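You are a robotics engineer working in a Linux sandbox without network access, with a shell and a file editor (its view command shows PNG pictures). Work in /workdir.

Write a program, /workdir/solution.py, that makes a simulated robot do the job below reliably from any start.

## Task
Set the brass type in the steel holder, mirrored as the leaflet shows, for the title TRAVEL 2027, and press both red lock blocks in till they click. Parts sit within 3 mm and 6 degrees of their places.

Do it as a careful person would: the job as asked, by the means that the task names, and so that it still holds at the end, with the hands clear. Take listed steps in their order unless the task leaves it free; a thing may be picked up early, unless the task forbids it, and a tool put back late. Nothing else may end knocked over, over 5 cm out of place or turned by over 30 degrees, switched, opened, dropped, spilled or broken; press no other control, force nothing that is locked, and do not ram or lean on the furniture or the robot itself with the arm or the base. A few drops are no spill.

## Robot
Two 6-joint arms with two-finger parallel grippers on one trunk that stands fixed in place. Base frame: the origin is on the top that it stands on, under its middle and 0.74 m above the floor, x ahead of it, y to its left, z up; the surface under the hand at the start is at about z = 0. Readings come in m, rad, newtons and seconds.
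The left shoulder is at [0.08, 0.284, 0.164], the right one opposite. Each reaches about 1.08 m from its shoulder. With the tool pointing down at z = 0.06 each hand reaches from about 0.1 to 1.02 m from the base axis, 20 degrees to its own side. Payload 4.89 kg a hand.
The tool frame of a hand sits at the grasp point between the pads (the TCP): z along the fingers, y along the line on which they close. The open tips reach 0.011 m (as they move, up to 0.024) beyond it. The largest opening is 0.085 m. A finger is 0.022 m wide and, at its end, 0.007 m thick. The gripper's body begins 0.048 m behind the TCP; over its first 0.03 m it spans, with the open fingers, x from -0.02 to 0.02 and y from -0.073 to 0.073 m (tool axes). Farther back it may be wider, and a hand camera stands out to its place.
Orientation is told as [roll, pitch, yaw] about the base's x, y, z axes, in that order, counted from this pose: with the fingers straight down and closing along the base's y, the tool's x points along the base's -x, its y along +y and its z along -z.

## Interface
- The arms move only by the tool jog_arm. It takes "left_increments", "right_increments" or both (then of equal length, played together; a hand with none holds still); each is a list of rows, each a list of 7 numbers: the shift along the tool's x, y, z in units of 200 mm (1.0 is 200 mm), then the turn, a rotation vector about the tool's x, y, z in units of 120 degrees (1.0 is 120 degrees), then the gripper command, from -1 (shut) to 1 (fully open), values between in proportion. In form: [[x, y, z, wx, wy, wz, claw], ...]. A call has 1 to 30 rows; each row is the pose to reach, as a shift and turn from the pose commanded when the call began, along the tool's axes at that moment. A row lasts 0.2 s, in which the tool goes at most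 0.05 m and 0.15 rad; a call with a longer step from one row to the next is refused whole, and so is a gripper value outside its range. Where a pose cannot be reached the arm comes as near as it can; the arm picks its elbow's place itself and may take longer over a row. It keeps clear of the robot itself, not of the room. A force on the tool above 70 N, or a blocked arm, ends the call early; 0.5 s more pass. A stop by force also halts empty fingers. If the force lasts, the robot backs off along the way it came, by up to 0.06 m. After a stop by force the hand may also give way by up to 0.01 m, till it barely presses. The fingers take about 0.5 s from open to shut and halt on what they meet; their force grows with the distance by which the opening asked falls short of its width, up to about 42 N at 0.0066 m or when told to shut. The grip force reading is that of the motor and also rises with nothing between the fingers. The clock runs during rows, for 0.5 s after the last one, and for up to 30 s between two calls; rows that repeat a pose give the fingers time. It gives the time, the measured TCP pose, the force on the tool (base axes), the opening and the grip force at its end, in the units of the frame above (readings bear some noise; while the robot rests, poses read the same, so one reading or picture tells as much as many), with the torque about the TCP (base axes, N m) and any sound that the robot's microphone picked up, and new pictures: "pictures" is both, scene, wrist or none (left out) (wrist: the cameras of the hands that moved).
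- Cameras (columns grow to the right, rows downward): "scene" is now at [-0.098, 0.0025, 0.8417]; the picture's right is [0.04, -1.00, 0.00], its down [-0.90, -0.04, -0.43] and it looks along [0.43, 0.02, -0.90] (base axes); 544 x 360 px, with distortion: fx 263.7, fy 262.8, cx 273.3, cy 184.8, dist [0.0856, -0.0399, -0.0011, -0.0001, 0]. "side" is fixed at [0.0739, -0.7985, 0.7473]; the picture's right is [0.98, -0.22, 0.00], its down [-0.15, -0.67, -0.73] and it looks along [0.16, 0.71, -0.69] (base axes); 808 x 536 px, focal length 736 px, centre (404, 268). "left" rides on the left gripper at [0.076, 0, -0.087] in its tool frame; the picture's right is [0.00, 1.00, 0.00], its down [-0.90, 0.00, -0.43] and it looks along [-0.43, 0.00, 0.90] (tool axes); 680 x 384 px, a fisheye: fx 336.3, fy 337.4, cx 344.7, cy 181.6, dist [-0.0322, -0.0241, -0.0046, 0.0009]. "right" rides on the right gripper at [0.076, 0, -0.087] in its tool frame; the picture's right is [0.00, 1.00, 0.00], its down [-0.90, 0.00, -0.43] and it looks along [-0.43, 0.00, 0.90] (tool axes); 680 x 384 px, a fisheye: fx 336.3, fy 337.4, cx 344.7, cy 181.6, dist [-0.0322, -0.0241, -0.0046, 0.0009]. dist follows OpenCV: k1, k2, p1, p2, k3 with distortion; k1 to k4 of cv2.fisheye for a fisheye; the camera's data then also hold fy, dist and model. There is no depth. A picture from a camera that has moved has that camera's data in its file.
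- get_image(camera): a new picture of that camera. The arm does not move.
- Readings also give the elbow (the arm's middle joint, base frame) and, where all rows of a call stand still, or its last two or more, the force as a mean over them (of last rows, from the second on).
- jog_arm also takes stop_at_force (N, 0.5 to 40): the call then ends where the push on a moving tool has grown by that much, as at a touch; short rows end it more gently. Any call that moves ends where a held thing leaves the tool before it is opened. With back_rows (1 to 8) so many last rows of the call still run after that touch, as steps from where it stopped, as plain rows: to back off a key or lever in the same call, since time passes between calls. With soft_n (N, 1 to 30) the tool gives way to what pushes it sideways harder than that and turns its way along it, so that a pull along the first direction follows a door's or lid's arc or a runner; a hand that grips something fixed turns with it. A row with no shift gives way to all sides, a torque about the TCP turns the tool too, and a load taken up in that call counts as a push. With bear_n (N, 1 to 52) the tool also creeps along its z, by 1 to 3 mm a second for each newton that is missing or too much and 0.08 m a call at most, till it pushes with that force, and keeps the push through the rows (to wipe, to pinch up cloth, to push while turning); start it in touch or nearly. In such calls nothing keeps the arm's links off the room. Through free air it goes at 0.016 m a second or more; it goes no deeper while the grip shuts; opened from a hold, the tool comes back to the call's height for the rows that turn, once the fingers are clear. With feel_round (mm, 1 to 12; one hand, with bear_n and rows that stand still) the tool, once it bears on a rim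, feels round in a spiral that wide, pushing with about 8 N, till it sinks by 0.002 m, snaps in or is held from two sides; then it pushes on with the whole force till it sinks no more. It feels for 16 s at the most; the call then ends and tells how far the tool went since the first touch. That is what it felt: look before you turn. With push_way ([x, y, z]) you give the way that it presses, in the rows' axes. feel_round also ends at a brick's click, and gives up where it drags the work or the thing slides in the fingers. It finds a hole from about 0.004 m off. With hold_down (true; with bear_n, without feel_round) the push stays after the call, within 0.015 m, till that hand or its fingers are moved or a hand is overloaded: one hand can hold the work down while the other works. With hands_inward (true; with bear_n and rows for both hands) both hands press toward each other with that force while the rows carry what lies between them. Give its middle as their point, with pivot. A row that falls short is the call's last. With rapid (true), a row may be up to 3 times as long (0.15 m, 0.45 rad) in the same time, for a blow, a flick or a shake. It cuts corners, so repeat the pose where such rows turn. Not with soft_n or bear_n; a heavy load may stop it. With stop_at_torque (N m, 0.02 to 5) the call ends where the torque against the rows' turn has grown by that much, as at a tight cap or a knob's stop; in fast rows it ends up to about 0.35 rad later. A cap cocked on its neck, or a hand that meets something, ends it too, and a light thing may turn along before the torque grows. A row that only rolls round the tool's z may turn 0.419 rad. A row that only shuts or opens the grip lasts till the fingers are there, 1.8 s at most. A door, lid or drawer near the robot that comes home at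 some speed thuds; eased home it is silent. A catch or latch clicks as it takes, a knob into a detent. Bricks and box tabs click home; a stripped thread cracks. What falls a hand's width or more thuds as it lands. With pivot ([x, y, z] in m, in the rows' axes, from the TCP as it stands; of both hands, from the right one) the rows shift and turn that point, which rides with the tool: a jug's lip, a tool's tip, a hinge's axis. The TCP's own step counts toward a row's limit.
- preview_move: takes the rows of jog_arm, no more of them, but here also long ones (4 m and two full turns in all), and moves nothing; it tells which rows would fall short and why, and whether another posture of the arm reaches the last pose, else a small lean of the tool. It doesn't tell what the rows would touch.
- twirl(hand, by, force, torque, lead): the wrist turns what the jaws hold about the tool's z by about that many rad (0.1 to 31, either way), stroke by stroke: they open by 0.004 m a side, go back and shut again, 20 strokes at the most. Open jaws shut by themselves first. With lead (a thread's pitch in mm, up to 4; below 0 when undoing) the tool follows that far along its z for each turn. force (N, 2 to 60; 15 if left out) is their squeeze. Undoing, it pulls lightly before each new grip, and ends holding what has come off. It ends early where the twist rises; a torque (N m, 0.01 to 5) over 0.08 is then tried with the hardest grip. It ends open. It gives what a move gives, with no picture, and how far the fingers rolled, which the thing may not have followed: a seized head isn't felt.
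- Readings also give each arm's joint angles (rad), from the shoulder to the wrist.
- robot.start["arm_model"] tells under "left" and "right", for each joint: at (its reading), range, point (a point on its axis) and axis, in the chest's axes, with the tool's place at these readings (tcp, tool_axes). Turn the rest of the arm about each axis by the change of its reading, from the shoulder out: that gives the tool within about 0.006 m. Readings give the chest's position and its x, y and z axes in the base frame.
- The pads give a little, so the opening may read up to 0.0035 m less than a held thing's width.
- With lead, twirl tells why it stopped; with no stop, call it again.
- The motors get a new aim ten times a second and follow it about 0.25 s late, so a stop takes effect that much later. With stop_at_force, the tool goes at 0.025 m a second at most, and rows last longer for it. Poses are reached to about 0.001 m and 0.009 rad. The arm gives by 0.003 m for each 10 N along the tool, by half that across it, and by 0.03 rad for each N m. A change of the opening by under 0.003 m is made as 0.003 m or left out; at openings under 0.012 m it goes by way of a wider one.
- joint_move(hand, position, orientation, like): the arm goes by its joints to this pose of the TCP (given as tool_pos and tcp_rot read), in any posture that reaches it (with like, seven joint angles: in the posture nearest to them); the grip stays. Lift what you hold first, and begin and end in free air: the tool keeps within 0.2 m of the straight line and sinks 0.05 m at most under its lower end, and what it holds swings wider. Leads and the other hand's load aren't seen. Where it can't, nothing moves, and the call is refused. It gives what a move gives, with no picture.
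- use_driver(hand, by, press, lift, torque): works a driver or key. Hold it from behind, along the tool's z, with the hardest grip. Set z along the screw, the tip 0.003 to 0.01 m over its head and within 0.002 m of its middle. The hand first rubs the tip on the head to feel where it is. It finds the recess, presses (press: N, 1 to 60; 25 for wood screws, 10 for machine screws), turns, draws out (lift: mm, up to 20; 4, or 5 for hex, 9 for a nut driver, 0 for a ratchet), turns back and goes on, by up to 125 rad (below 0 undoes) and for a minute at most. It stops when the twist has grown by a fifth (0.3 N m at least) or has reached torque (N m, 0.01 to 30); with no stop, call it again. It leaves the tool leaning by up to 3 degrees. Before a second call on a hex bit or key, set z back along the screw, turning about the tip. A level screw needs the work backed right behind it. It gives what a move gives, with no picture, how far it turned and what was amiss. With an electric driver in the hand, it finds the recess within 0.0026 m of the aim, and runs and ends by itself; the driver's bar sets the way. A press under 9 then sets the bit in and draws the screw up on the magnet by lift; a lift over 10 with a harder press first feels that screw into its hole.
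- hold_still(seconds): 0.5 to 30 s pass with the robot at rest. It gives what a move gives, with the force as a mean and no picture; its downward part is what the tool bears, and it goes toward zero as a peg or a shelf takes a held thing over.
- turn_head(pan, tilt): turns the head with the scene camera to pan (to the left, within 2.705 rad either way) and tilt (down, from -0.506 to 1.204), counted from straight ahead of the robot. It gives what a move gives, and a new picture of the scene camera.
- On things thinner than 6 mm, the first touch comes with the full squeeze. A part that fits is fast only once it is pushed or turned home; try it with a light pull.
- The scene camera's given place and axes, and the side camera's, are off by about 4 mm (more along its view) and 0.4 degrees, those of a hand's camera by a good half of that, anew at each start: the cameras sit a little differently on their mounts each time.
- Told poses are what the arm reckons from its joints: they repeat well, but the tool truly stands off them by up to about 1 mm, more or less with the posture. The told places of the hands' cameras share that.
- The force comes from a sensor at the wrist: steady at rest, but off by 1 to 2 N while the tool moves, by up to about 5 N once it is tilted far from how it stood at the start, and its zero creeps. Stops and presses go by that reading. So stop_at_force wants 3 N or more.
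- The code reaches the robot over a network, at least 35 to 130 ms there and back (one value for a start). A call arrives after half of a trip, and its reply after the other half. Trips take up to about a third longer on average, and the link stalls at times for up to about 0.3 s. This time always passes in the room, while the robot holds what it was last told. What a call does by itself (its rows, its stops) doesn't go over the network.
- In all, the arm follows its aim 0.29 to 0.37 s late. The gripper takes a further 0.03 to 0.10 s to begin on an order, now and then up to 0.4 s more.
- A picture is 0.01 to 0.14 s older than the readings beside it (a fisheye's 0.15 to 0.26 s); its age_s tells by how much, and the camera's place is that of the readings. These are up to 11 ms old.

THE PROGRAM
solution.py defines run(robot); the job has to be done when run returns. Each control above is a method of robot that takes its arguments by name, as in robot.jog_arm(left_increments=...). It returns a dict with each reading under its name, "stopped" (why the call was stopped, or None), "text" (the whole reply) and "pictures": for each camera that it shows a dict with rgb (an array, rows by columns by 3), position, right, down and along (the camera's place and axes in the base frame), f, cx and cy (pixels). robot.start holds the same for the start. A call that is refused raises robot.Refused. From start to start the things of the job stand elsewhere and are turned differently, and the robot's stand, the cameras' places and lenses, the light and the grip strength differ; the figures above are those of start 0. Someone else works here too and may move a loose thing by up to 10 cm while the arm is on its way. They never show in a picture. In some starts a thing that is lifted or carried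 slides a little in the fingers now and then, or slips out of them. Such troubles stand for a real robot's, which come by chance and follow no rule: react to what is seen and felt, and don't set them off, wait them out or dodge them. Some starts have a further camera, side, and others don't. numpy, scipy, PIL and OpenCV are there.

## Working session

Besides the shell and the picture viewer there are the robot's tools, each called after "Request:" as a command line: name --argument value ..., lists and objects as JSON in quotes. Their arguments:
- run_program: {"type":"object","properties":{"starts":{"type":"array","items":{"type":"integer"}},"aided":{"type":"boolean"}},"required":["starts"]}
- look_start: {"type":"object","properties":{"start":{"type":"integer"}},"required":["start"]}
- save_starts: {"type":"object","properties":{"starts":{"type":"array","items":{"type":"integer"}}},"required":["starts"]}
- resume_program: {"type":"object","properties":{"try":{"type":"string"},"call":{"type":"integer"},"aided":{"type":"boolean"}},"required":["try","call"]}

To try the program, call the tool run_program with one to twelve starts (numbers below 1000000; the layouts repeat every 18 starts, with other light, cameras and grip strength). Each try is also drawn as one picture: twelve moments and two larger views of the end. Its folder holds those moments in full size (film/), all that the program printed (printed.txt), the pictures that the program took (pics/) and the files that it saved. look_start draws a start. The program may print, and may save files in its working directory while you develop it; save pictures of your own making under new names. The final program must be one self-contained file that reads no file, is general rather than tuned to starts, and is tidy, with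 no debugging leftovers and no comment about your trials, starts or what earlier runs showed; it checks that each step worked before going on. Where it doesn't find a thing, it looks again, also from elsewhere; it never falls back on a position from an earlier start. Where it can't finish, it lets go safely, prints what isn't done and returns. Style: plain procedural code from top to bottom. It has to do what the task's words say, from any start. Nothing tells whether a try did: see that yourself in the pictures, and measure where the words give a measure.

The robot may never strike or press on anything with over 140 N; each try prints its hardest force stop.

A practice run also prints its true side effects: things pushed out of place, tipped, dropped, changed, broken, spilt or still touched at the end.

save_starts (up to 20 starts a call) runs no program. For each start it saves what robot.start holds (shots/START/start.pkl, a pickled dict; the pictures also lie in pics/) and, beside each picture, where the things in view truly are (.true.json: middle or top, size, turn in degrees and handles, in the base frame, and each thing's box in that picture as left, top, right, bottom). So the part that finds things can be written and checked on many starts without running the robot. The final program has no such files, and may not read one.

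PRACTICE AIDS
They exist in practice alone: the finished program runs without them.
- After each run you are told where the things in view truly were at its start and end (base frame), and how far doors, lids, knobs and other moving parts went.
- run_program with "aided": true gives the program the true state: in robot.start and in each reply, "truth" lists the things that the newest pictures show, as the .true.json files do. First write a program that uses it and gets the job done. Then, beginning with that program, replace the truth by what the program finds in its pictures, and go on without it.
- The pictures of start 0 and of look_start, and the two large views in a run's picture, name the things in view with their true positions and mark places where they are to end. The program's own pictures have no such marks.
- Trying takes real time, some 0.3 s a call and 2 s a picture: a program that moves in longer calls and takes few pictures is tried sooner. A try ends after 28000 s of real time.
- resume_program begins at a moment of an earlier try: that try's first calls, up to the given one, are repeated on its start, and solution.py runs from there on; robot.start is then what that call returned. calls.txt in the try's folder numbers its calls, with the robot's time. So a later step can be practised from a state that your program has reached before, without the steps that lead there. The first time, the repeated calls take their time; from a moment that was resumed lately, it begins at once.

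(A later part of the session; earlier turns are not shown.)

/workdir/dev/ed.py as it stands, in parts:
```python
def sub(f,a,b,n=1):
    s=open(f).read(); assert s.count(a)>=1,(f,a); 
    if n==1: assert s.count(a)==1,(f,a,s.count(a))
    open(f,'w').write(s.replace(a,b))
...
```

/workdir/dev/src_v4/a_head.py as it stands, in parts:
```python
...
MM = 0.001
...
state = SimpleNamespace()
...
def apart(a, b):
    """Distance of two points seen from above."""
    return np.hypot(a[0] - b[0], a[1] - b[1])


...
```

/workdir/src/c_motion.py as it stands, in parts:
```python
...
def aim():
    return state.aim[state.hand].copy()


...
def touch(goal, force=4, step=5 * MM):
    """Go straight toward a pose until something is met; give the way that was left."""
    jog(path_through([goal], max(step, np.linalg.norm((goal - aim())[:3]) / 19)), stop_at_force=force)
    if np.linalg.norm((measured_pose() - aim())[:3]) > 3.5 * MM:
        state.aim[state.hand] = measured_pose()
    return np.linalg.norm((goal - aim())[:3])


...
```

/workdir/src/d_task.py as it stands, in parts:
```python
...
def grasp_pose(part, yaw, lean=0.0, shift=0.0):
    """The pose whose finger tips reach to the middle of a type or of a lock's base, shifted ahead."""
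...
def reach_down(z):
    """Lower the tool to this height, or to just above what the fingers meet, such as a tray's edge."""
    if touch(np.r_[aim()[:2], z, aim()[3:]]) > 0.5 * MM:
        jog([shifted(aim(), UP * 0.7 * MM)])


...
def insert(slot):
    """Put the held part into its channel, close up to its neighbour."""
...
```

```bash
cd /workdir; wc -l src/*; cat src/a_head.py
```

```text
  142 src/a_head.py
  464 src/b_vision.py
  242 src/c_motion.py
  633 src/d_task.py
 1481 total
"""Set TRAVEL 2027 mirrored in the steel holder and press both red lock blocks home."""
from types import SimpleNamespace

import cv2
import numpy as np
from scipy.cluster.vq import kmeans
from scipy.optimize import minimize
from scipy.spatial.transform import Rotation

MM = 0.001
DEG = np.pi / 180
UP = np.array([0.0, 0.0, 1.0])
SIDE = {"left": 1, "right": -1}

# The rows as the leaflet sets them, each from the plain end of its channel to the red mark.
# The holder's x runs along the channels away from the red marks, its y toward the handle.
ROWS = [(22 * MM, ["T", "R", "A", "V", "E", "L", "lock"]),
        (-22 * MM, ["diamond", "2", "0", "2", "7", "diamond", "lock"])]
RIM_Z, FLOOR_Z, CHANNEL_END = 28 * MM, 18 * MM, 66 * MM
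RESTING_HEIGHTS = (0.0, 8 * MM, 12 * MM, FLOOR_Z, RIM_Z)    # table, pocket, tray, channel, rim
LEAFLET_X = 0.3    # the leaflet leans back from about here

# A part's x runs along the row, its y toward the head of the glyph, its z out of the face.
TYPE_SIZE = np.array([18, 25, 23]) * MM
LOCK_SIZE = np.array([22, 25, 26]) * MM
KNOB_WIDTH = 16 * MM

# Outlines of the mirrored glyphs as x, y pairs in tenths of a millimetre; a second list is a hole.
GLYPHS = {
    "T": [[-75, 105, 75, 105, 75, 69, 19, 69, 19, -105, -19, -105, -19, 69, -75, 69]],
    "R": [[72, 105, -20, 105, -40, 98, -57, 84, -68, 57, -67, 22, -55, -3, -35, -20, -75, -105,
           -36, -105, -1, -26, 37, -26, 37, -105, 72, -105],
          [37, 70, -10, 70, -30, 60, -35, 35, -30, 18, -17, 9, 37, 9]],
    "A": [[-19, 105, 19, 105, 75, -105, 42, -105, 28, -52, -28, -52, -42, -105, -75, -105],
          [0, 64, 22, -18, -22, -18]],
    "V": [[-74, 105, -40, 105, 0, -60, 40, 105, 74, 105, 18, -105, -18, -105]],
    "E": [[-59, 105, 65, 105, 65, -105, -65, -105, -65, -70, 30, -70, 30, -16, -53, -16, -53, 19,
           30, 19, 30, 70, -59, 70]],
    "L": [[28, 105, 65, 105, 65, -105, -65, -105, -65, -68, 28, -68]],
    "2": [[-23, 104, -46, 95, -64, 78, -71, 62, -71, 28, -50, -2, 2, -46, 22, -69, -75, -69,
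           -75, -105, 75, -105, 75, -74, 62, -54, 36, -26, -12, 14, -28, 36, -25, 59, -15, 69,
           13, 68, 30, 44, 70, 46, 62, 74, 44, 93, 16, 105]],
    "0": [[0, 105, -38, 96, -59, 75, -71, 43, -75, 0, -71, -43, -59, -75, -38, -96, 0, -105,
           38, -96, 59, -75, 71, -43, 75, 0, 71, 43, 59, 75, 38, 96],
          [0, 72, 20, 63, 29, 38, 29, -38, 20, -63, 0, -72, -20, -63, -29, -38, -29, 38, -20, 63]],
    "7": [[-75, 105, 75, 105, 75, 68, -30, 68, 2, 20, 30, -36, 40, -74, 41, -105, -2, -105,
           -6, -64, -16, -30, -32, 4, -75, 70]],
    "diamond": [[0, 76, 75, 0, 0, -76, -75, 0]],
}
SAME_BOTH_WAYS = ("0", "diamond", "lock")

# The robot, its last readings and what the program has learnt so far; filled in by begin().
state = SimpleNamespace()


class Hitch(Exception):
    """A step did not go as planned."""


# ---------------------------------------------------------------- geometry

def wrap(angle):
    return (angle + np.pi) % (2 * np.pi) - np.pi


def about_z(angle):
    c, s = np.cos(angle), np.sin(angle)
    return np.array([[c, -s, 0], [s, c, 0], [0, 0, 1.0]])


def about(vector):
    return Rotation.from_rotvec(vector).as_matrix()


def heading(vector):
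    return np.arctan2(vector[1], vector[0])


def apart(a, b):
    """Distance of two points seen from above."""
    return np.hypot(a[0] - b[0], a[1] - b[1])


def grid(width, height, step):
    """Points of a level rectangle around the origin, laid out like a picture."""
    x, y = (np.arange(round(s / step)) - (round(s / step) - 1) / 2 for s in (width, height))
    x, y = np.meshgrid(x * step, -y * step)
    return np.stack([x, y, 0 * x], -1)


def settle(residuals, start, steps, rounds=8):
    """Least squares by Gauss-Newton, with difference steps large enough for sampled pictures."""
    x, steps = np.array(start, float), np.array(steps)
    for _ in range(rounds):
        slopes = np.array([residuals(x + d) - residuals(x - d) for d in np.diag(steps)]).T / 2
        move = np.linalg.lstsq(slopes, -residuals(x), rcond=None)[0]
        x += steps * move / max(1, abs(move).max() / 8)
        if abs(move).max() < 0.05:
            break
    return x


def new_part(kind, centre, axes, score=0.0):
    """A type, a lock block, or (kind "brass") a type whose glyph has not been read."""
    return SimpleNamespace(kind=kind, centre=np.array(centre, float), axes=axes, score=score,
                           sure=True, offered=False)


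def size_of(part):
    return LOCK_SIZE if part.kind == "lock" else TYPE_SIZE


def half_height(part):
    return abs(part.axes[2]) @ size_of(part) / 2


def foot_of(part):
    return part.centre[2] - half_height(part)


def is_upright(part):
    return part.axes[2, 2] > 0.995


def nudged(part, change):
    """The part shifted by change[:3], turned about the vertical by change[3] and tipped by the rest."""
    turn = about_z(change[3]) if len(change) == 4 else about(np.roll(change[3:], -1))
    return new_part(part.kind, part.centre + change[:3], turn @ part.axes, part.score)


def slant(part):
    """The angle by which the part is tipped off its lowest face."""
    return np.arccos(min(1, abs(part.axes[2]).max()))


def levelled(part):
    """The part tipped back onto its lowest face."""
    top = part.axes[:, abs(part.axes[2]).argmax()]
    tip = np.cross(top * np.sign(top[2]), UP) / np.sinc(slant(part) / np.pi)
    return nudged(part, np.r_[0, 0, 0, 0, tip[:2]])
```

```bash
cd /workdir; cat src/c_motion.py
```

```text
# ---------------------------------------------------------------- moving the working arm
# Only one arm works at a time; the other waits behind the robot. A pose is the TCP's x, y, z,
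# the tool's yaw (counted on past a full turn, as the wrist must turn) and its lean as a level
# rotation vector. At yaw 0 the camera is on the side toward -x.

FINGERS_DOWN = np.diag([-1.0, 1.0, -1.0])
CAMERA_IN_TOOL = np.array([75.7, 0, -87]) * MM
FINGER_TIP = 24 * MM
FULLY_OPEN = 85 * MM
LANE_X, CARRY_Z = 0.22, 0.097
BESIDE_BASE, BASE_RIM = 0.13, 13 * MM


def begin(robot):
    vars(state).update(robot=robot, readings=dict(robot.start), hand="left", held=None, sounds=[],
                       aim={}, opening={}, mount={}, holder={}, loose=[], placed=[], surveys=0,
                       surveyed=None, spots=list(SET_DOWN_SPOTS), failed_grasps=[], setbacks=[])
    for hand in SIDE:
        state.hand = hand
        joints = reading("joint angles")
        state.aim[hand] = measured_pose(SIDE[hand] * (joints[6] - joints[0]))
        state.opening[hand] = FULLY_OPEN
        state.mount[hand] = np.zeros(6)


def reading(name):
    return np.array(state.readings[f"{state.hand}_{name}"])


def aim():
    return state.aim[state.hand].copy()


def other_hand():
    return "left" if state.hand == "right" else "right"


def arm_base(hand):
    return np.array([0.06, 0.42 * SIDE[hand], 0])


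def tool_pose(position, yaw, lean=0.0):
    """A pose that leans about the fingers' closing line; above 0 the camera comes on top."""
    return np.r_[position, yaw, lean * about_z(yaw)[:2, 1]]


def shifted(pose, shift):
    return pose + np.r_[shift, 0, 0, 0]


def raised(pose, rise):
    """The pose this much higher. Beside the arm's own base the way up first leads out past its rim."""
    beside = apart(pose, arm_base(state.hand)) < BESIDE_BASE + FINGER_TIP
    return shifted(pose, UP * rise + beside * about_z(pose[3])[:, 0] * min(rise, BASE_RIM))


def attitude(pose):
    return about([pose[4], pose[5], 0]) @ about_z(pose[3]) @ FINGERS_DOWN


def measured_pose(near_yaw=None):
    near_yaw = aim()[3] if near_yaw is None else near_yaw
    turn = Rotation.from_euler("xyz", reading("tcp_rot")).as_matrix()
    lean = np.cross(UP, turn[:, 2])
    lean /= np.sinc(np.arccos(min(turn[2, 2], 1)) / np.pi)
    yaw = near_yaw + wrap(heading((about(-lean) @ turn)[:, 0]) - near_yaw)
    return np.r_[reading("tool_pos"), yaw, lean[:2]]


def wrist_of(pose):
    return pose[:3] - 0.242 * attitude(pose)[:, 2]


def middle_yaw(pose):
    """The yaw at which the wrist stands in the middle of its range near this pose."""
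    reach = wrist_of(pose) - arm_base(state.hand)
    return heading(reach) + SIDE[state.hand] * np.arcsin(min(1, 0.134 / np.hypot(*reach[:2])))


def route(goal):
    """Stops on the way to a goal. Long moves and turns are made in the free lane over the trays."""
    start, goal = aim(), goal.copy()
    goal[3] = middle_yaw(goal) + wrap(goal[3] - middle_yaw(goal))
    if np.linalg.norm(goal[3:] - start[3:]) < 0.3 and apart(start, goal) < 0.1:
        return [goal]
    side, stops = SIDE[state.hand], []
    for end in (start, goal):
        above = np.r_[end[:2], max(end[2], CARRY_Z), end[3:]]
        lane = tool_pose([LANE_X, side * np.clip(side * end[1], -0.27, 0.16), above[2]], 0)
        lane[3] = np.clip(end[3], middle_yaw(lane) - 2.9, middle_yaw(lane) + 2.9)
        stops += [lane, above, goal] if stops else [above, lane]
    return stops


def path_through(stops, step=0.04, turn=0.14, start=None):
    path = [aim() if start is None else start]
    for stop in stops:
        change = stop - path[-1]
        count = max(np.linalg.norm(change[:3]) / step, np.linalg.norm(change[3:]) / turn)
        path += list(np.linspace(path[-1], stop, int(np.ceil(count - 1e-6)) + 1)[1:])
    return path[1:] or path


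def increments(path):
    """The path as rows for jog_arm, with turns counted on past half a turn."""
    start, axes = aim(), attitude(aim())
    rows, last = [], np.array([0, 0, 0, 1.0])
    for pose in path:
        quaternion = Rotation.from_matrix(axes.T @ attitude(pose)).as_quat()
        last = quaternion if quaternion @ last >= 0 else -quaternion
        sine = np.linalg.norm(last[:3]) + 1e-12
        turn = last[:3] / sine * 2 * np.arctan2(sine, last[3])
        rows.append(np.r_[(pose - start)[:3] @ axes / 0.2, turn / (120 * DEG),
                          2 * state.opening[state.hand] / FULLY_OPEN - 1].tolist())
    return {state.hand + "_increments": rows}


def can_reach(goal, spare=7 * MM):
    """Whether the arm can take the route to the goal, with room to spare all round on its way down."""
    drop = max(0, CARRY_Z - goal[2])
    *lead, above = route(raised(goal, drop))
    path = path_through(lead, 0.3, 1.2)
    path += path_through([above], start=path[-1])
    goal = np.r_[goal[:3], above[3:]]
    path += [shifted(raised(goal, max(0, drop - 6 * MM * i)), about_z(90 * DEG * i)[:, 0] * spare)
             for i in range(int(drop / (6 * MM)) + 5)]
    try:
        return "every row is in reach" in state.robot.preview_move(**increments(path[-30:]))["text"]
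    except state.robot.Refused:
        return False


def jog(path, **options):
    """Play up to 20 poses, keep the readings and notice a part that has left the fingers."""
    start = aim()
    try:
        reply = state.robot.jog_arm(**increments(path), **options)
    except state.robot.Refused as refusal:
        raise Hitch(f"a move was refused ({refusal})")
    state.readings.update(reply)
    state.sounds += [line for line in reply["text"].splitlines() if line.startswith("heard:")]
    state.aim[state.hand] = path[-1]
    if "bear_n" in options:
        state.aim[state.hand] = measured_pose()
    elif reply["stopped"]:
        way = np.concatenate([np.linspace(a, b, 100) for a, b in zip([start] + path, path)])
        joints = reading("joint angles")
        now = measured_pose(SIDE[state.hand] * (joints[6] - joints[0]))
        misses = np.linalg.norm((way - now) * [1, 1, 1, 0.05, 0.05, 0.05], axis=1)
        state.aim[state.hand] = way[misses.argmin()] if misses.min() < 1.5 * MM else now
    if state.held and reading("width") < KNOB_WIDTH - 5 * MM:
        state.held = None
        raise Hitch("a part slipped out of the fingers")
    if reply["stopped"] and not {"stop_at_force", "bear_n"} & set(options):
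        raise Hitch(f"the arm was stopped ({reply['stopped']})")


def move(stops, picture=False):
    """Go through free air and come to rest; if asked, give the hand camera's view from there."""
    goal = stops[-1]
    for way in (stops, [goal]):
        path = path_through(way) + [goal] * 2
        while len(path) > 20:
            jog(path[:18])
            path = path[18:]
        jog(path, **({"pictures": "wrist"} if picture else {}))
        state.aim[state.hand] = measured_pose()
        if np.linalg.norm((aim() - goal)[:3]) < 2.5 * MM:
            return hand_view() if picture else None
    raise Hitch("a pose was out of reach")


def hand_view():
    """The newest picture, placed by the tool's pose so that what is seen and reached agree."""
    place = aim()[:3] + attitude(aim()) @ CAMERA_IN_TOOL
    picture = dict(state.readings["pictures"][state.hand], position=place)
    return make_view(picture, state.hand, reading("width"))


def look_from(pose):
    return move(route(pose), picture=True)


def touch(goal, force=4, step=5 * MM):
    """Go straight toward a pose until something is met; give the way that was left."""
    jog(path_through([goal], max(step, np.linalg.norm((goal - aim())[:3]) / 19)), stop_at_force=force)
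    if np.linalg.norm((measured_pose() - aim())[:3]) > 3.5 * MM:
        state.aim[state.hand] = measured_pose()
    return np.linalg.norm((goal - aim())[:3])


def rise_to(z):
    rise = z - aim()[2]
    if rise > 2 * MM:
        move([raised(aim(), min(rise, BASE_RIM)), raised(aim(), rise)])


def set_fingers(opening):
    state.opening[state.hand] = opening
    jog([aim()])


def on_arc(pan):
    """The pose high above the table that the arm has when its first joint points this way."""
    return tool_pose(arm_base(state.hand) + about_z(pan) @ [0.35, -SIDE[state.hand] * 0.134, 0.5], pan)


def lane_entry():
    side = SIDE[state.hand]
    return tool_pose([LANE_X, side * 0.08, 0.16], -side * 0.7)


def swing(pan):
    """Stops that raise the arm and swing it, high above everything, to this turn of its first joint."""
    stops = route(lane_entry()) if aim()[2] < 0.2 else [shifted(aim(), UP * max(0, 0.4 - aim()[2]))]
    start = middle_yaw(stops[-1])
    return stops + [on_arc(turn) for turn in np.linspace(start, pan, int(abs(pan - start) / 0.105) + 2)]


def park():
    move(swing(SIDE[state.hand] * 2.88))


def unpark():
    move(swing(lane_entry()[3]) + [lane_entry()])


def change_hands():
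    park()
    state.hand = other_hand()
    unpark()


def within_reach(hand, wrist):
    return 0.25 < apart(wrist, arm_base(hand)) < 0.91


def suits(hand, point):
    """Whether a hand can work at this point. Close by an arm's base only that arm can, by leaning outward."""
    beside = [side for side in SIDE if apart(point, arm_base(side)) < BESIDE_BASE]
    return hand in beside if beside else within_reach(hand, point)
```

```bash
cd /workdir; cat src/d_task.py
```

```text
# ---------------------------------------------------------------- looking for things

# Where the tool stands for each of four views, as its lead over the point looked at and its height.
WIDE_STANCES = [(0.033, CARRY_Z), (0.017, 0.15)] * 2
CLOSE_STANCES = [(-0.01, CARRY_Z)] * 4
# Near its own base the tool leans outward, and stands this far outward and sideways of the point.
LEANING_STANCES = [(0.05, -0.055), (0.045, 0), (0.09, 0), (0.05, 0.055)]
HAND_CORNERS = np.array([[100, 0, -87], [0, 73, -48], [0, -73, -48], [0, 40, 20], [0, -40, 20],
                         [50, 0, -290], [-50, 0, -290], [0, 50, -290], [0, -50, -290]]) * MM


def slots():
    """Kind and centre, in the holder's frame, of each place in the order of the leaflet."""
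    return [SimpleNamespace(kind=kind, centre=np.array(
                [-CHANNEL_END + 12 * MM, y, FLOOR_Z + LOCK_SIZE[2] / 2] if kind == "lock" else
                [CHANNEL_END - (i + 0.5) * TYPE_SIZE[0], y, FLOOR_Z + TYPE_SIZE[2] / 2]))
            for y, kinds in ROWS for i, kind in enumerate(kinds)]


def holder_now():
    """The holder as the working hand measured it; the arms differ by a millimetre or so."""
    return state.holder.get(state.hand, state.holder.get(other_hand()))


def part_in(slot, holder):
    return new_part(slot.kind, on_holder(holder, slot.centre), about_z(holder[2]))


def placed_parts():
    return [part_in(slot, holder_now()) for slot in state.placed]


def hand_room(pose):
    """How far the hand, its camera and the wrist stay from the leaflet, the mast's clamp and the other arm."""
    x, y, z = (pose[:3] + HAND_CORNERS @ attitude(pose).T).T
    leaflet = LEAFLET_X + 0.5 * z - x + np.maximum(0, abs(y) - 0.33)
    clamp = np.max([x - 0.07, abs(y) - 0.028, z - 0.2], axis=0)
    other_arm = np.maximum(apart([x, y], arm_base(other_hand())) - 0.09, z - 0.25)
    return np.min([leaflet, clamp, other_arm])


def lane_views(variant):
    """Views along the lane, from the holder out over the far tray; variants look from elsewhere."""
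    way = -SIDE[state.hand]
    x, z, yaw = [(LANE_X, 0.135, 90), (0.13, 0.135, 90), (0.25, 0.17, -40), (0.23, 0.17, 170)][variant % 4]
    poses = [tool_pose([x, way * y, z], way * yaw * DEG) for y in np.arange(-0.14, 0.43, 0.08)]
    return [look_from(pose) for pose in poses if can_reach(pose)]


def inward(point):
    """The level direction from a point toward the open middle of the table."""
    return about_z(heading(np.array([0.2, np.clip(point[1], -0.2, 0.2)]) - point[:2]))[:, 0]


def views_around(point, stances):
    """Views of a point from four sides; where there is no room, from nearer the table's middle."""
    middle = middle_yaw(tool_pose([point[0], point[1], 0.1], 0))
    turns = np.array([2.3, 0.8, -0.8, -2.3]) * (1 if aim()[3] > middle else -1)
    foot, base, views = np.r_[point[:2], 0], arm_base(state.hand), []
    for yaw, (lead, z), leaning in zip(middle + turns, stances, LEANING_STANCES):
        stance = tool_pose(foot + about_z(yaw) @ [lead, 0, z], yaw)
        poses = [shifted(stance, (inward(point) + UP / 2) * retreat) for retreat in (0, 0.03, 0.06, 0.09)]
        if apart(point, base) < 0.2:
            outward = heading(foot - base)
            poses.insert(0, tool_pose(foot + about_z(outward) @ np.r_[leaning, CARRY_Z], outward, 30 * DEG))
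        for pose in poses:
            if hand_room(pose) > 0.02 and can_reach(pose):
                views.append(look_from(pose))
                break
    return views


def locate_holder(views):
    """Find the holder and measure it; a hand's first measurement also calibrates its camera."""
    for variant in range(5):
        holder = find_holder(views)
        views = [] if holder is None else views_around(holder, WIDE_STANCES)
        for start in (holder, find_holder(views)) if views else ():
            if start is None:
                continue
            mount = state.mount[state.hand]
            covers = [part_in(slot, start) for slot in state.placed]
            fit = fit_holder(views, start, [6, 4, 3, 2, 1.2, 1], covers, len(views) > 2 and not mount.any())
            if fit.share > 0.55:
                other = state.holder.get(other_hand(), fit.holder)
                if apart(other, fit.holder) > 3 * MM or abs(wrap(other[2] - fit.holder[2])) > 1.5 * DEG:
                    del state.holder[other_hand()]
                state.holder[state.hand] = fit.holder
                return
            state.mount[state.hand] = mount
        if find_holder(views) is None:
            views = lane_views(variant)
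    raise Hitch("the holder was not found")


def holder_in(view, cover):
    """The holder as a close view shows it, if that is where it was measured; else None."""
    fit = fit_holder([view], holder_now(), [3, 2, 1.2], placed_parts() + [cover])
    return fit.holder if fit.share > 0.35 else None


def on_its_support(part):
    """The part at the height of the surface it stands on; not sure, if that is none of the known ones."""
    drop = min(np.array(RESTING_HEIGHTS) - foot_of(part), key=abs)
    part.sure = abs(drop) < 2 * MM and slant(part) < DEG
    return nudged(part, [0, 0, drop, 0]) if part.sure else part


def take_stock(views, middle=None):
    """Note anew the loose parts in these views, or those near a middle, and the holder if it has moved."""
    holder = find_holder(views)
    if state.hand not in state.holder or holder is not None and apart(holder, holder_now()) > 5 * MM:
        locate_holder(views)
    placed = placed_parts()
    kept = [part for part in state.loose if len(views_of(views, part.centre, 38 * DEG)) < 2
            or middle is not None and apart(part.centre, middle) > 30 * MM]
    known = placed + [part for part in kept if part.sure]
    types = read_types(views, known, middle, 0.3 if middle is None else 0.1)
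    blocks = find_blocks(views, types + (known if middle is None else placed + kept), holder_now(), middle)
    seen = [on_its_support(part) for part in types + blocks if not any(overlap(part, p) for p in placed)]
    for part in seen:
        part.sure &= (part.kind in GLYPHS and suits(state.hand, part.centre)
                      and len(views_of(views, part.centre, 43 * DEG)) > 1)
    state.loose = first_of([part for part in seen if part.sure] + kept + seen)


def survey():
    """Look over the working hand's part of the table."""
    state.opening[state.hand] = FULLY_OPEN
    state.surveys += 1
    take_stock(lane_views((state.surveys - 1) // 2))
    state.surveyed = state.hand


def examine(part):
    """Look at a part closely from all sides, and note it as it is then seen."""
    state.opening[state.hand] = 0.06
    views = views_around(part.centre, CLOSE_STANCES)
    if len(views) < 2:
        return hand_over(part)
    forget(part)
    take_stock(views, part.centre + UP * half_height(part))
    found = min(state.loose, key=lambda other: apart(other.centre, part.centre), default=None)
    if found is None or apart(found.centre, part.centre) > 25 * MM:
        raise Hitch(f"the {part.kind} is not where it was seen")
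    found.sure = True


def forget(part):
    state.loose = [other for other in state.loose if other is not part]


def refit(view, part):
    """The part as one close view shows it at its known height, or None if it is not there."""
    if part.kind in GLYPHS:
        starts = [nudged(part, np.r_[shift, 0]) for shift in grid(7.5 * MM, 7.5 * MM, 2.5 * MM).reshape(-1, 3)]
        differs = glyph_comparison(view, part)
        fit = fit_glyph([view], min(starts, key=lambda start: np.sum(differs(start) ** 2)), 3000)
        return fit if fit.score > 0.75 else None
    fit = fit_outline([view], part, (6, 3, 1.5), 500)
    return fit if fit.score > 0.28 else None


def shows_in_place(view, part):
    """Whether the view shows the part just where it should be."""
    seen = refit(view, part)
    return seen is not None and apart(seen.centre, part.centre) < 2.5 * MM and (
        part.kind == "lock" or abs(heading((seen.axes @ part.axes.T)[:, 0])) < 5 * DEG)


# ---------------------------------------------------------------- taking and putting down

HOVER = 50 * MM
ABOVE_ALL = 47 * MM
PAD_SHIFT = 3 * MM
KNOB_RISE = 11 * MM
FINGER_POINTS = np.array([[x, y, FINGER_TIP / MM - up] for x in (-12, -6, 0, 6, 12)
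                          for y in (1, 4.5, 8, 11.5) for up in range(0, 51, 10)]) * MM
SET_DOWN_SPOTS = [np.array([x, side * y, 0]) for x, y in ((0.07, 0.145), (0.07, 0.19), (0.07, 0.12), (0.04, 0.19))
                  for side in (1, -1)]


def by_knob(part, lean):
    """Whether the fingers take a lock straight by its round knob, as leaning ones have to."""
    return part.kind == "lock" and is_upright(part) and lean != 0


def corner_dip(lean):
    """How far the lower corner of a leaning finger's tip lies under its middle."""
    return 11 * MM * abs(np.sin(lean))


def grasp_pose(part, yaw, lean=0.0, shift=0.0):
    """The pose whose finger tips reach to the middle of a type or of a lock's base, shifted ahead."""
    ahead = about_z(yaw)[:, 0]
    base = -6.5 * MM * part.axes[:, 2] if part.kind == "lock" else 1.5 * MM * UP
    rise = corner_dip(lean) if by_knob(part, lean) else min(base[2], 1.5 * MM)
    pose = tool_pose(part.centre + ahead * (base @ ahead + shift) + UP * rise, yaw, lean)
    return shifted(pose, -FINGER_TIP * attitude(pose)[:, 2])


def tips_of(pose):
    return pose[:3] + FINGER_TIP * attitude(pose)[:, 2]


def bite(part, pose, lean):
    """How far the fingers reach down a part: with their lower corner, or along the middle of a knob."""
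    to_top = part.centre + UP * half_height(part) - tips_of(pose)
    return to_top[2] + (to_top @ about_z(pose[3])[:, 0] * np.tan(lean) if by_knob(part, lean) else corner_dip(lean))


def width_across(part, yaw):
    return abs(about_z(yaw)[:, 1] @ part.axes) @ size_of(part)


def crowding(part, grasp):
    """How much of the fingers would meet the holder or other parts, or has failed in this grasp before."""
    finger = FINGER_POINTS + [0, width_across(part, grasp[3]) / 2, 0]
    points = grasp[:3] + np.vstack([finger, finger * [1, -1, 1]]) @ attitude(grasp).T
    x, y, z = in_holder(holder_now(), points).T
    body, handle = (abs(x) < 79 * MM) & (abs(y) < 48 * MM), (abs(x) < 11 * MM) & (abs(y - 70 * MM) < 30 * MM)
    met = (body | handle) & (z < RIM_Z - 4 * MM)
    for other in state.loose + placed_parts():
        if not overlap(other, part) and apart(other.centre, part.centre) < 0.06:
            met |= (abs((points - other.centre) @ other.axes) < size_of(other) / 2).all(1)
    return met.sum() + 6 * sum(apart(failed, grasp) < 12 * MM and abs(np.sin(failed[3] - grasp[3])) < 0.3
                               for failed in state.failed_grasps)


def carried(pose):
    """The held part as it is with the tool at this pose."""
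    part, axes = state.held, attitude(pose)
    return new_part(part.kind, pose[:3] + axes @ part.centre, axes @ part.axes)


def shut_on(part, width):
    set_fingers(0)
    if not KNOB_WIDTH - 2.2 * MM < reading("width") < width + 2.2 * MM:
        raise Hitch(f"the fingers did not close on the {part.kind} as they should")


def reach_down(z):
    """Lower the tool to this height, or to just above what the fingers meet, such as a tray's edge."""
    if touch(np.r_[aim()[:2], z, aim()[3:]]) > 0.5 * MM:
        jog([shifted(aim(), UP * 0.7 * MM)])


def pick(part, yaw, lean=0.0, shift=0.0):
    """Look at the part once more from just above, take it and lift it.

    From straight above a lock is held by its round knob, once a grip on its base has squared it up."""
    width = KNOB_WIDTH if by_knob(part, lean) else width_across(part, yaw)
    state.opening[state.hand] = width + (7 * MM if part.kind in GLYPHS else 10 * MM)
    grasp = grasp_pose(part, yaw, lean, shift)
    state.failed_grasps.append(grasp)
    seen = refit(look_from(raised(grasp, HOVER)), part)
    forget(part)
    if seen is None:
        raise Hitch(f"the {part.kind} is not where it was seen")
    yaw = aim()[3] + wrap(yaw - aim()[3]) + heading((seen.axes @ part.axes.T)[:, 0])
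    grasp = grasp_pose(seen, yaw, lean, shift)
    above = raised(grasp, max(22 * MM, ABOVE_ALL - tips_of(grasp)[2]))
    move([above])
    state.aim[state.hand] = above
    reach_down(grasp[2])
    if apart(above, grasp) > MM:
        touch(np.r_[grasp_pose(seen, yaw, lean, -3 * MM)[:2], aim()[2:]], step=3 * MM)
        reach_down(grasp[2])
    if bite(seen, aim(), lean) < 3.5 * MM or (aim() - grasp)[:3] @ about_z(yaw)[:, 0] > 5 * MM:
        raise Hitch(f"the fingers met something beside the {part.kind}")
    shut_on(part, max(width, TYPE_SIZE[1]))
    if part.kind == "lock" and is_upright(part) and not lean:
        set_fingers(width + 5 * MM)
        move([shifted(grasp, UP * KNOB_RISE)])
        shut_on(part, KNOB_WIDTH)
    state.failed_grasps.pop()
    pose = measured_pose()
    centre = (seen.centre - pose[:3]) @ attitude(pose) * [1, 0, 1]
    state.held = new_part(part.kind, centre, attitude(grasp).T @ seen.axes)
    rise_to(max(CARRY_Z, aim()[2] + 30 * MM))


def let_go(room=7 * MM):
    state.held = None
    set_fingers(min(reading("width") + room, FULLY_OPEN))


def free_spots():
    """Places behind the trays with nothing near; the arm has most room at those across from its base."""
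    def is_free(spot):
        x, y, _ = in_holder(holder_now(), spot)
        return (not (abs(x) < 0.115 and -0.085 < y < 0.13)
                and all(apart(spot, part.centre) > 55 * MM for part in state.loose))
    return sorted(filter(is_free, state.spots), key=lambda spot: SIDE[state.hand] * spot[1] > 0)


def set_down(yaws, lean):
    """Put the held part on a free spot, with the tool at the first of the yaws that it can reach."""
    for spot, yaw in [(spot, yaw) for spot in free_spots() for yaw in yaws]:
        pose = tool_pose([0, 0, 0], yaw, lean)
        pose = shifted(pose, spot - carried(pose).centre + UP * half_height(carried(pose)))
        if can_reach(pose):
            stops = route(shifted(pose, UP * HOVER))
            move(stops + [shifted(stops[-1], -UP * (HOVER - 32 * MM))])
            if touch(shifted(stops[-1], -UP * (HOVER + 8 * MM)), step=4 * MM) > 18 * MM:
                state.spots = [other for other in state.spots if apart(other, spot) > 40 * MM]
                raise Hitch("the spot to put a part down is taken")
            part = levelled(carried(measured_pose()))
            part.centre[2], part.sure = half_height(part), False
            let_go(12 * MM)
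            state.loose.append(part)
            return rise_to(CARRY_Z)
    raise Hitch("no free spot to put a part down is in reach")


def is_set_down(part):
    return any(apart(part.centre, spot) < 25 * MM for spot in SET_DOWN_SPOTS) and foot_of(part) < 4 * MM


def open_directions():
    """Directions in which the hand has room to lean at the set-down spots, the best first."""
    return SIDE[state.hand] * np.array([5, 25, -15, 45]) * DEG


def setbacks(part):
    """How often the part could not be taken where it is."""
    return sum(apart(part.centre, place) < 30 * MM for place in state.failed_grasps + state.setbacks)


def hand_over(part):
    """Note a setback with the part, and leave it to the other hand if that may do better."""
    state.setbacks.append(part.centre)
    if suits(other_hand(), part.centre) or setbacks(part) > 3:
        part.offered = True
        change_hands()


def move_aside(part):
    """Take a part in the best way that can be reached and put it where there is room all round.

    Close by its own base an arm has to lean outward. Poor grasps are tried only after setbacks."""
    def drawbacks(yaw, lean, shift):
        pose = grasp_pose(part, yaw, lean, shift)
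        if bite(part, pose, lean) < 3 * MM:
            return np.inf
        skew = 0 if by_knob(part, lean) else np.arccos(min(1, abs(about_z(yaw)[:, 1] @ part.axes).max()))
        return (4 * crowding(part, pose) + 25 * skew + 10 * abs(lean) + (0.6 + 3 * skew) * abs(shift) / MM
                + 0.5 * max(0, 0.02 - hand_room(pose)) / MM)
    level_axis = part.axes[:, abs(part.axes[2]).argmin()]
    grasps = [(drawbacks(yaw, lean, shift), yaw, lean, shift)
              for yaw in heading(level_axis) + np.arange(0, 360, 10) * DEG
              for lean in np.array([0, 12, -12, 24, -24, 36, 44, 52]) * DEG
              for shift in np.array([0, 4, -4, 8, -8]) * MM
              if within_reach(state.hand, wrist_of(grasp_pose(part, yaw, lean, shift)))]
    limit, spare = 18 * 1.6 ** setbacks(part), max(7 - 2 * setbacks(part), 3) * MM
    for cost, yaw, lean, shift in sorted(grasps):
        if cost < limit and can_reach(grasp_pose(part, yaw, lean, shift), spare):
            pick(part, yaw, lean, shift)
            axes = levelled(part).axes
            front = axes[:, 2] if abs(axes[2, 2]) < 0.5 else axes[:, 0]
            turns = [direction + half for half in (0, np.pi) for direction in open_directions()]
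            return set_down([yaw + turn - heading(front) for turn in turns] + turns, lean)
    hand_over(part)


def turn_up(part):
    """Bring a lying, tilted or unread part one step nearer to standing face up."""
    if is_set_down(part) and slant(part) < DEG and not is_upright(part):
        face_down = part.axes[2, 2] < -0.5
        yaws = heading(part.axes[:, 0]) + np.array([0, np.pi]) if face_down else [heading(part.axes[:, 2])]
        for yaw in yaws:
            grasp = grasp_pose(part, yaw, 50 * DEG)
            if np.cos(yaw - open_directions()[0]) > 0.6 and crowding(part, grasp) < 8 and can_reach(grasp):
                pick(part, yaw, 50 * DEG)
                return set_down(open_directions() + np.pi, -30 * DEG)
    move_aside(part)


# ---------------------------------------------------------------- setting the holder

DROP_GAP = 4 * MM


def pose_for(slot, holder):
    """The tool pose that puts the held part into the channel, a small gap short of its slot."""
    pose = tool_pose([0, 0, 0], holder[2] - heading(carried(tool_pose([0, 0, 0], 0)).axes[:, 0]))
    return shifted(pose, on_holder(holder, slot.centre - [DROP_GAP, 0, 0]) - carried(pose).centre)


def take_for(part, slot):
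    """Pick the part up so that it can go straight into the slot; False if there is no such way."""
    ways = [part] + [nudged(part, [0, 0, 0, np.pi])] * (part.kind in SAME_BOTH_WAYS)
    short_of_slot = nudged(part_in(slot, holder_now()), np.r_[-DROP_GAP * about_z(holder_now()[2])[:, 0], 0])
    plans = []
    for way, half in [(way, half) for way in ways for half in (0, np.pi)]:
        yaw, shift = heading(way.axes[:, 0]) + half, -PAD_SHIFT * np.cos(half)
        take, put = grasp_pose(way, yaw, 0, shift), grasp_pose(short_of_slot, holder_now()[2] + half, 0, shift)
        room = min(hand_room(take), hand_room(put), 0.04)
        twist = max(abs(wrap(pose[3] - middle_yaw(pose))) for pose in (take, put))
        if crowding(way, take) < 2 and twist < 2.97:
            plans.append((twist - 100 * room, way, yaw, shift, take, put))
    for _, way, yaw, shift, take, put in sorted(plans, key=lambda plan: plan[0]):
        if can_reach(take) and can_reach(put):
            part.axes = way.axes
            pick(part, yaw, 0, shift)
            return True
    return False


def look_at_slot(slot):
    """Hold the part over its slot, check its seat in the fingers and measure the holder."""
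    for located in (False, True):
        above = pose_for(slot, holder_now())
        above[2] = CARRY_Z
        view = look_from(above)
        if not shows_in_place(view, carried(aim())):
            raise Hitch(f"the {slot.kind} has shifted in the fingers")
        holder = holder_in(view, carried(aim()))
        if holder is not None or located:
            return holder_now() if holder is None else holder
        locate_holder([view])


def lower_into_channel(floor):
    """Lower the tool to about this height; what lands on the rim feels for the channel."""
    touch(shifted(aim(), UP * (floor - 1.5 * MM - aim()[2])))
    for _ in range(2):
        if floor + 5 * MM < aim()[2] < floor + 14 * MM:
            jog([aim()], bear_n=8, feel_round=3)
    if aim()[2] > floor + 5 * MM:
        raise Hitch("it did not go into the channel")


def slide_up(goal, along, forces):
    """Slide the held part along the row until it meets its neighbour, which is at about the goal."""
    for force in forces:
        left = (goal - aim())[:3] @ along
        if left > 0.8 * MM:
            touch(shifted(aim(), along * (left + 2 * MM)), force, 1.5 * MM)
    if (goal - aim())[:3] @ along > 3 * MM:
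        raise Hitch("something is in the way in the channel")


def insert(slot):
    """Put the held part into its channel, close up to its neighbour."""
    holder = look_at_slot(slot)
    along = about_z(holder[2])[:, 0]
    seat = pose_for(slot, holder)
    seat[3] = aim()[3] + wrap(seat[3] - aim()[3])
    move([shifted(seat, UP * 27 * MM)])
    state.sounds.clear()
    if slot.kind == "lock":
        # The lock has a millimetre to spare on each side, so it feels for the row above the rim.
        short = touch(shifted(seat, UP * 13 * MM))
        if short > 5 * MM:
            raise Hitch("something is in the way over the channel")
        if short > 0.5 * MM:
            jog([shifted(aim(), UP * 2 * MM)])
        slide_up(shifted(seat, along * (DROP_GAP + MM)), along, [4])
        jog([shifted(aim(), -along * 0.9 * MM)])
        lower_into_channel(seat[2])
    else:
        lower_into_channel(seat[2])
        jog([shifted(aim(), UP * 0.8 * MM)])
        slide_up(shifted(seat, along * DROP_GAP), along, [4, 9])
    let_go()
    if slot.kind == "lock":
        press_lock(slot)
    else:
        check_seat(slot, holder)
    state.placed.append(slot)


def check_seat(slot, holder):
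    """Rise from a type that was let go, and see that it stands in its place."""
    view = move([np.r_[aim()[:2], CARRY_Z - 10 * MM, aim()[3:]]], picture=True)
    if holder_in(view, part_in(slot, holder)) is None:
        locate_holder([view])
        holder = holder_now()
    if not shows_in_place(view, part_in(slot, holder)):
        raise Hitch("it does not sit in its place")


def clicked():
    return any("snap" in sound or "click" in sound for sound in state.sounds)


def press_lock(slot):
    """Press the lock's knob with the shut fingers, harder and harder until it clicks."""
    knob = part_in(slot, holder_now()).centre + UP * (LOCK_SIZE[2] / 2 + FINGER_TIP)
    poses = [tool_pose(knob - about_z(holder_now()[2])[:, 0] * 2 * MM, holder_now()[2] + half) for half in (0, np.pi)]
    home = min(poses, key=lambda pose: abs(wrap(pose[3] - aim()[3])) + 10 * (hand_room(pose) < 0.01))
    state.setbacks.append(knob)
    rise_to(home[2] + 14 * MM)
    set_fingers(0)
    move(route(shifted(home, UP * 14 * MM)))
    touch(shifted(aim(), -UP * 18 * MM), step=2 * MM)
    if not -2 * MM < aim()[2] - home[2] < 8 * MM:
        raise Hitch("it does not sit in the channel")
    for force in (15, 30, 42, 52):
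        if not clicked():
            jog([aim()] * 6, bear_n=force)
    if not clicked():
        raise Hitch("it did not click")


def get_clear():
    """Get clear of everything, with an empty hand; an arm that is hemmed in rises on a slant."""
    if aim()[2] > 0.25:
        unpark()
    if not state.held and state.opening[state.hand] == 0:
        let_go(10 * MM)
    top = raised(aim(), CARRY_Z - aim()[2])
    if aim()[2] < CARRY_Z - 2 * MM and not can_reach(top, 0):
        move([shifted(top, inward(top) * 15 * MM)])
    rise_to(CARRY_Z)
    if state.held:
        lean = aim()[4:] @ about_z(aim()[3])[:2, 1]
        set_down([direction + half for half in (0, np.pi) for direction in open_directions()], lean)


def is_on_holder(part):
    x, y, _ = in_holder(holder_now(), part.centre)
    return abs(x) < 88 * MM and abs(y) < 57 * MM and part.centre[2] > 20 * MM


def sits_in(part, slot):
    """Whether a part is in this slot already. A lock stands a little proud until it is pressed."""
    wanted = part_in(slot, holder_now())
    if part.kind != slot.kind or apart(part.centre, wanted.centre) > 2.5 * MM:
        return False
    if slot.kind == "lock":
        return part.centre[2] < wanted.centre[2] + 6.5 * MM and part.axes[2, 2] > 0.96 and setbacks(part) < 2
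    turn = heading((part.axes @ wanted.axes.T)[:, 0])
    return (part.centre[2] < wanted.centre[2] + 3.5 * MM
            and (abs(np.sin(turn)) if slot.kind in SAME_BOTH_WAYS else abs(turn)) < 5 * DEG)


def next_step(slot):
    """Do the next thing that brings a part into this slot."""
    def effort(part):
        return (not is_set_down(part), not suits(state.hand, part.centre), not part.sure, -part.score)
    parts = [part for part in state.loose if setbacks(part) < 7]
    in_the_way = [part for part in parts if is_on_holder(part)]
    ready = [part for part in parts if part.kind == slot.kind and is_upright(part)]
    lying = [part for part in parts if part.kind == ("lock" if slot.kind == "lock" else "brass")]
    part = min(in_the_way or ready or lying, key=effort, default=None)
    if state.hand not in state.holder or part is None and state.surveyed != state.hand:
        survey()
    elif part is None or suits(other_hand(), part.centre) and not suits(state.hand, part.centre) and not part.offered:
        change_hands()
    elif not part.sure:
        examine(part)
    elif sits_in(part, slot):
        if slot.kind == "lock":
            press_lock(slot)
        forget(part)
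        state.placed.append(slot)
    elif part.kind == "brass" or not is_upright(part):
        turn_up(part)
    elif part.kind == slot.kind and take_for(part, slot):
        insert(slot)
    elif is_set_down(part) and not part.offered:
        hand_over(part)
    else:
        move_aside(part)


def fill(slot):
    """Take steps until the slot is filled; after a hitch, look round the place where it happened."""
    count, hitches, scene = len(state.placed), 0, None
    state.surveys, state.failed_grasps, state.setbacks = 0, [], []
    for _ in range(80):
        if len(state.placed) > count or hitches > 12 or state.surveys > 10:
            break
        try:
            get_clear()
            if scene is not None:
                state.opening[state.hand] = FULLY_OPEN
                take_stock(views_around(scene, WIDE_STANCES))
            scene = None
            next_step(slot)
        except Hitch as hitch:
            print(f"Hitch with the {slot.kind}: {hitch}.")
            hitches += 1
            scene = aim()[:3] if aim()[2] < 0.25 and scene is None else None
            state.surveyed = None
    return len(state.placed) > count


def proof_read():
    """Look over the holder once more, and tell of any part that does not show in its place."""
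    state.opening[state.hand] = FULLY_OPEN
    views = views_around(holder_now(), WIDE_STANCES)
    for part in placed_parts():
        if not any(shows_in_place(view, part) for view in views_of(views, part.centre)):
            print(f"Not sure: the {part.kind} does not show in its place.")


def release():
    """Get the hand empty and clear; a part for which there is no spot is put down where the hand is."""
    try:
        get_clear()
    except Hitch:
        if state.held:
            touch(shifted(aim(), -UP * aim()[2]))
            let_go()
        rise_to(CARRY_Z)


def attempt(action):
    for _ in range(3):
        try:
            return action()
        except Hitch as hitch:
            print(f"Hitch: {hitch}.")


def run(robot):
    begin(robot)
    state.hand = "left"
    attempt(park)
    state.hand = "right"
    attempt(unpark)
    for slot in slots():
        if not fill(slot):
            break
    attempt(release)
    if state.placed:
        attempt(proof_read)
    attempt(park)
    for slot in slots()[len(state.placed):]:
        print(f"Not done: the {slot.kind} is not set.")
```

```bash
cd /workdir; cat dev/ed.py; cat dev/build.sh; cat dev/tail.py; python3 - <<'E'
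import sys; sys.path.insert(0,'dev')
from ed import *
sub(D,'''def reach_down(z):
    """Lower the tool to this height, or to just above what the fingers meet, such as a tray's edge."""
    if touch(np.r_[aim()[:2], z, aim()[3:]]) > 0.5 * MM:
''','''def reach_down(start, grasp):
    """Lower the tool to the height of the grasp, or to just above what the fingers meet, such as a tray's edge."""
    if touch(np.r_[start[:2], grasp[2:]]) > 0.5 * MM:
''')
sub(D,'''    state.aim[state.hand] = above
    reach_down(grasp[2])
    if apart(above, grasp) > MM:
        touch(np.r_[grasp_pose(seen, yaw, lean, -3 * MM)[:2], aim()[2:]], step=3 * MM)
        reach_down(grasp[2])
''','''    reach_down(above, grasp)
    if apart(above, grasp) > MM:
        touch(np.r_[grasp_pose(seen, yaw, lean, min(shift, -3 * MM))[:2], aim()[2:]], step=3 * MM)
        reach_down(aim(), grasp)
''')
E
dev/build.sh dev; python3 -c "import solution"
```

```text
def sub(f,a,b,n=1):
    s=open(f).read(); assert s.count(a)>=1,(f,a); 
    if n==1: assert s.count(a)==1,(f,a,s.count(a))
    open(f,'w').write(s.replace(a,b))
A,B,C,D=['/workdir/src/'+n for n in ('a_head.py','b_vision.py','c_motion.py','d_task.py')]
#!/bin/bash
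cd /workdir; cat src/[a-z]_*.py > solution.py
[ -n "$1" ] && cat dev/tail.py >> solution.py
[ "$1" = inject ] && cat dev/inject.py >> solution.py
python3 -c "import solution"; rm -rf __pycache__; wc -l solution.py


# ================= development only =================
import pickle as _pk, time as _tm
_log=[]
_print=print; _trace=None
def print(*a,**k):
    global _trace
    _trace=_trace or open('trace.txt','w'); _print(*a,file=_trace,flush=True)
    if str(a[0]).startswith(('Hitch','Not ','real')) or 'DROP' in str(a[0]): _print('%.0f'%state.readings['clock'],*a)
np.set_printoptions(suppress=True)
def _f(x):
    if isinstance(x,SimpleNamespace):
        if hasattr(x,'axes'): return '%s%s y%.1f up%s s%.2f'%(x.kind,(x.centre*1000).round(1),np.degrees(heading(x.axes[:,0] if abs(x.axes[2,2])>.5 else x.axes[:,2])),x.axes[2].round(1),x.score)+('' if x.sure else '?')
        if hasattr(x,'share'): return 'H%s %.2f n%d sh%.2f'%((x.holder[:2]*1000).round(1),np.degrees(x.holder[2]),x.count,x.share)
        if hasattr(x,'kind'): return 'slot:'+x.kind
        return 'view'
    if isinstance(x,np.ndarray): return str((x[:3]*1000).round(1))
    if isinstance(x,(list,tuple)): return '['+', '.join(_f(i) for i in x)+']' if x and not hasattr(x[0],'picture') else '%d views'%len(x)
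    if isinstance(x,float): return '%.4f'%x
    return str(x)[:80]
def _wrap(name,before=True,after=False):
    fn=globals()[name]
    def w(*a,**k):
        if before: print('%6.1f %s %s(%s)'%(state.readings['clock'],state.hand[0],name,', '.join(_f(x) for x in a)),flush=True)
        r=fn(*a,**k)
        if after: print('%6.1f %s   %s(%s) -> %s'%(state.readings['clock'],state.hand[0],name,'' if before else ', '.join(_f(x) for x in a),_f(r)),flush=True)
        return r
    globals()[name]=w
for n in ['survey','locate_holder','pick','set_down','move_aside','turn_up','insert','change_hands','press_lock','hand_over']: _wrap(n)
for n in ['refit','touch']: _wrap(n,False,True)
_wrap('examine')
_ts=take_stock
def take_stock(v,m=None):
    old=list(state.loose); _ts(v,m); print('%6.1f   stock %d views'%(state.readings['clock'],len(v)),_f([p for p in state.loose if not any(p is o or np.linalg.norm(p.centre-o.centre)<.003 and p.kind==o.kind for o in old)]),'gone',[o.kind for o in old if not any(overlap(p,o) for p in state.loose)])
_fh=fit_holder
def fit_holder(v,h,r,*a,**k):
    o=_fh(v,h,r,*a,**k)
    if r[0]!=4: print('         fit_holder',len(v),_f(o),'d',((o.holder-h)*1000).round(1),(state.mount[state.hand]*1000).round(1) if len(v)>1 else '')
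    return o
_mv=make_view
def make_view(p,h,o):
    _log.append(dict(pic={**p,'rgb':cv2.imencode('.png',p['rgb'])[1]},hand=h,opening=o,clock=state.readings['clock'],mount=state.mount[h],truth=state.readings.get('truth'),pose=aim(),held=state.held))
    return _mv(p,h,o)
_calls=[]
_jog=jog
def jog(path,**o):
    try: r=_jog(path,**o)
    finally:
        R=state.readings
        _calls.append((R['clock'],state.hand,path[-1],reading('tool_pos'),reading('tcp_rot'),reading('width'),reading('wrist_force'),o,R['stopped'],R['text'][-600:] if R['stopped'] else '',R.get('truth') if 'pictures' in o else None))
        if 'bear_n' in o or 'heard' in R['text'] or (R['stopped'] and 'changed by as much' not in R['stopped']):
            print('%6.1f     jog'%R['clock'],o,(reading('tool_pos')*1000).round(1),'w',reading('width'),str(R['stopped'])[:150],[l for l in R['text'].splitlines() if l.startswith('heard')])
    return r
_run=run
def run(robot):
    t0=_tm.time()
    try: _run(robot)
    finally:
        print('real',_tm.time()-t0); _pk.dump(_log,open('views.pkl','wb')); _pk.dump(_calls,open('jogs.pkl','wb'))
1540 solution.py
```

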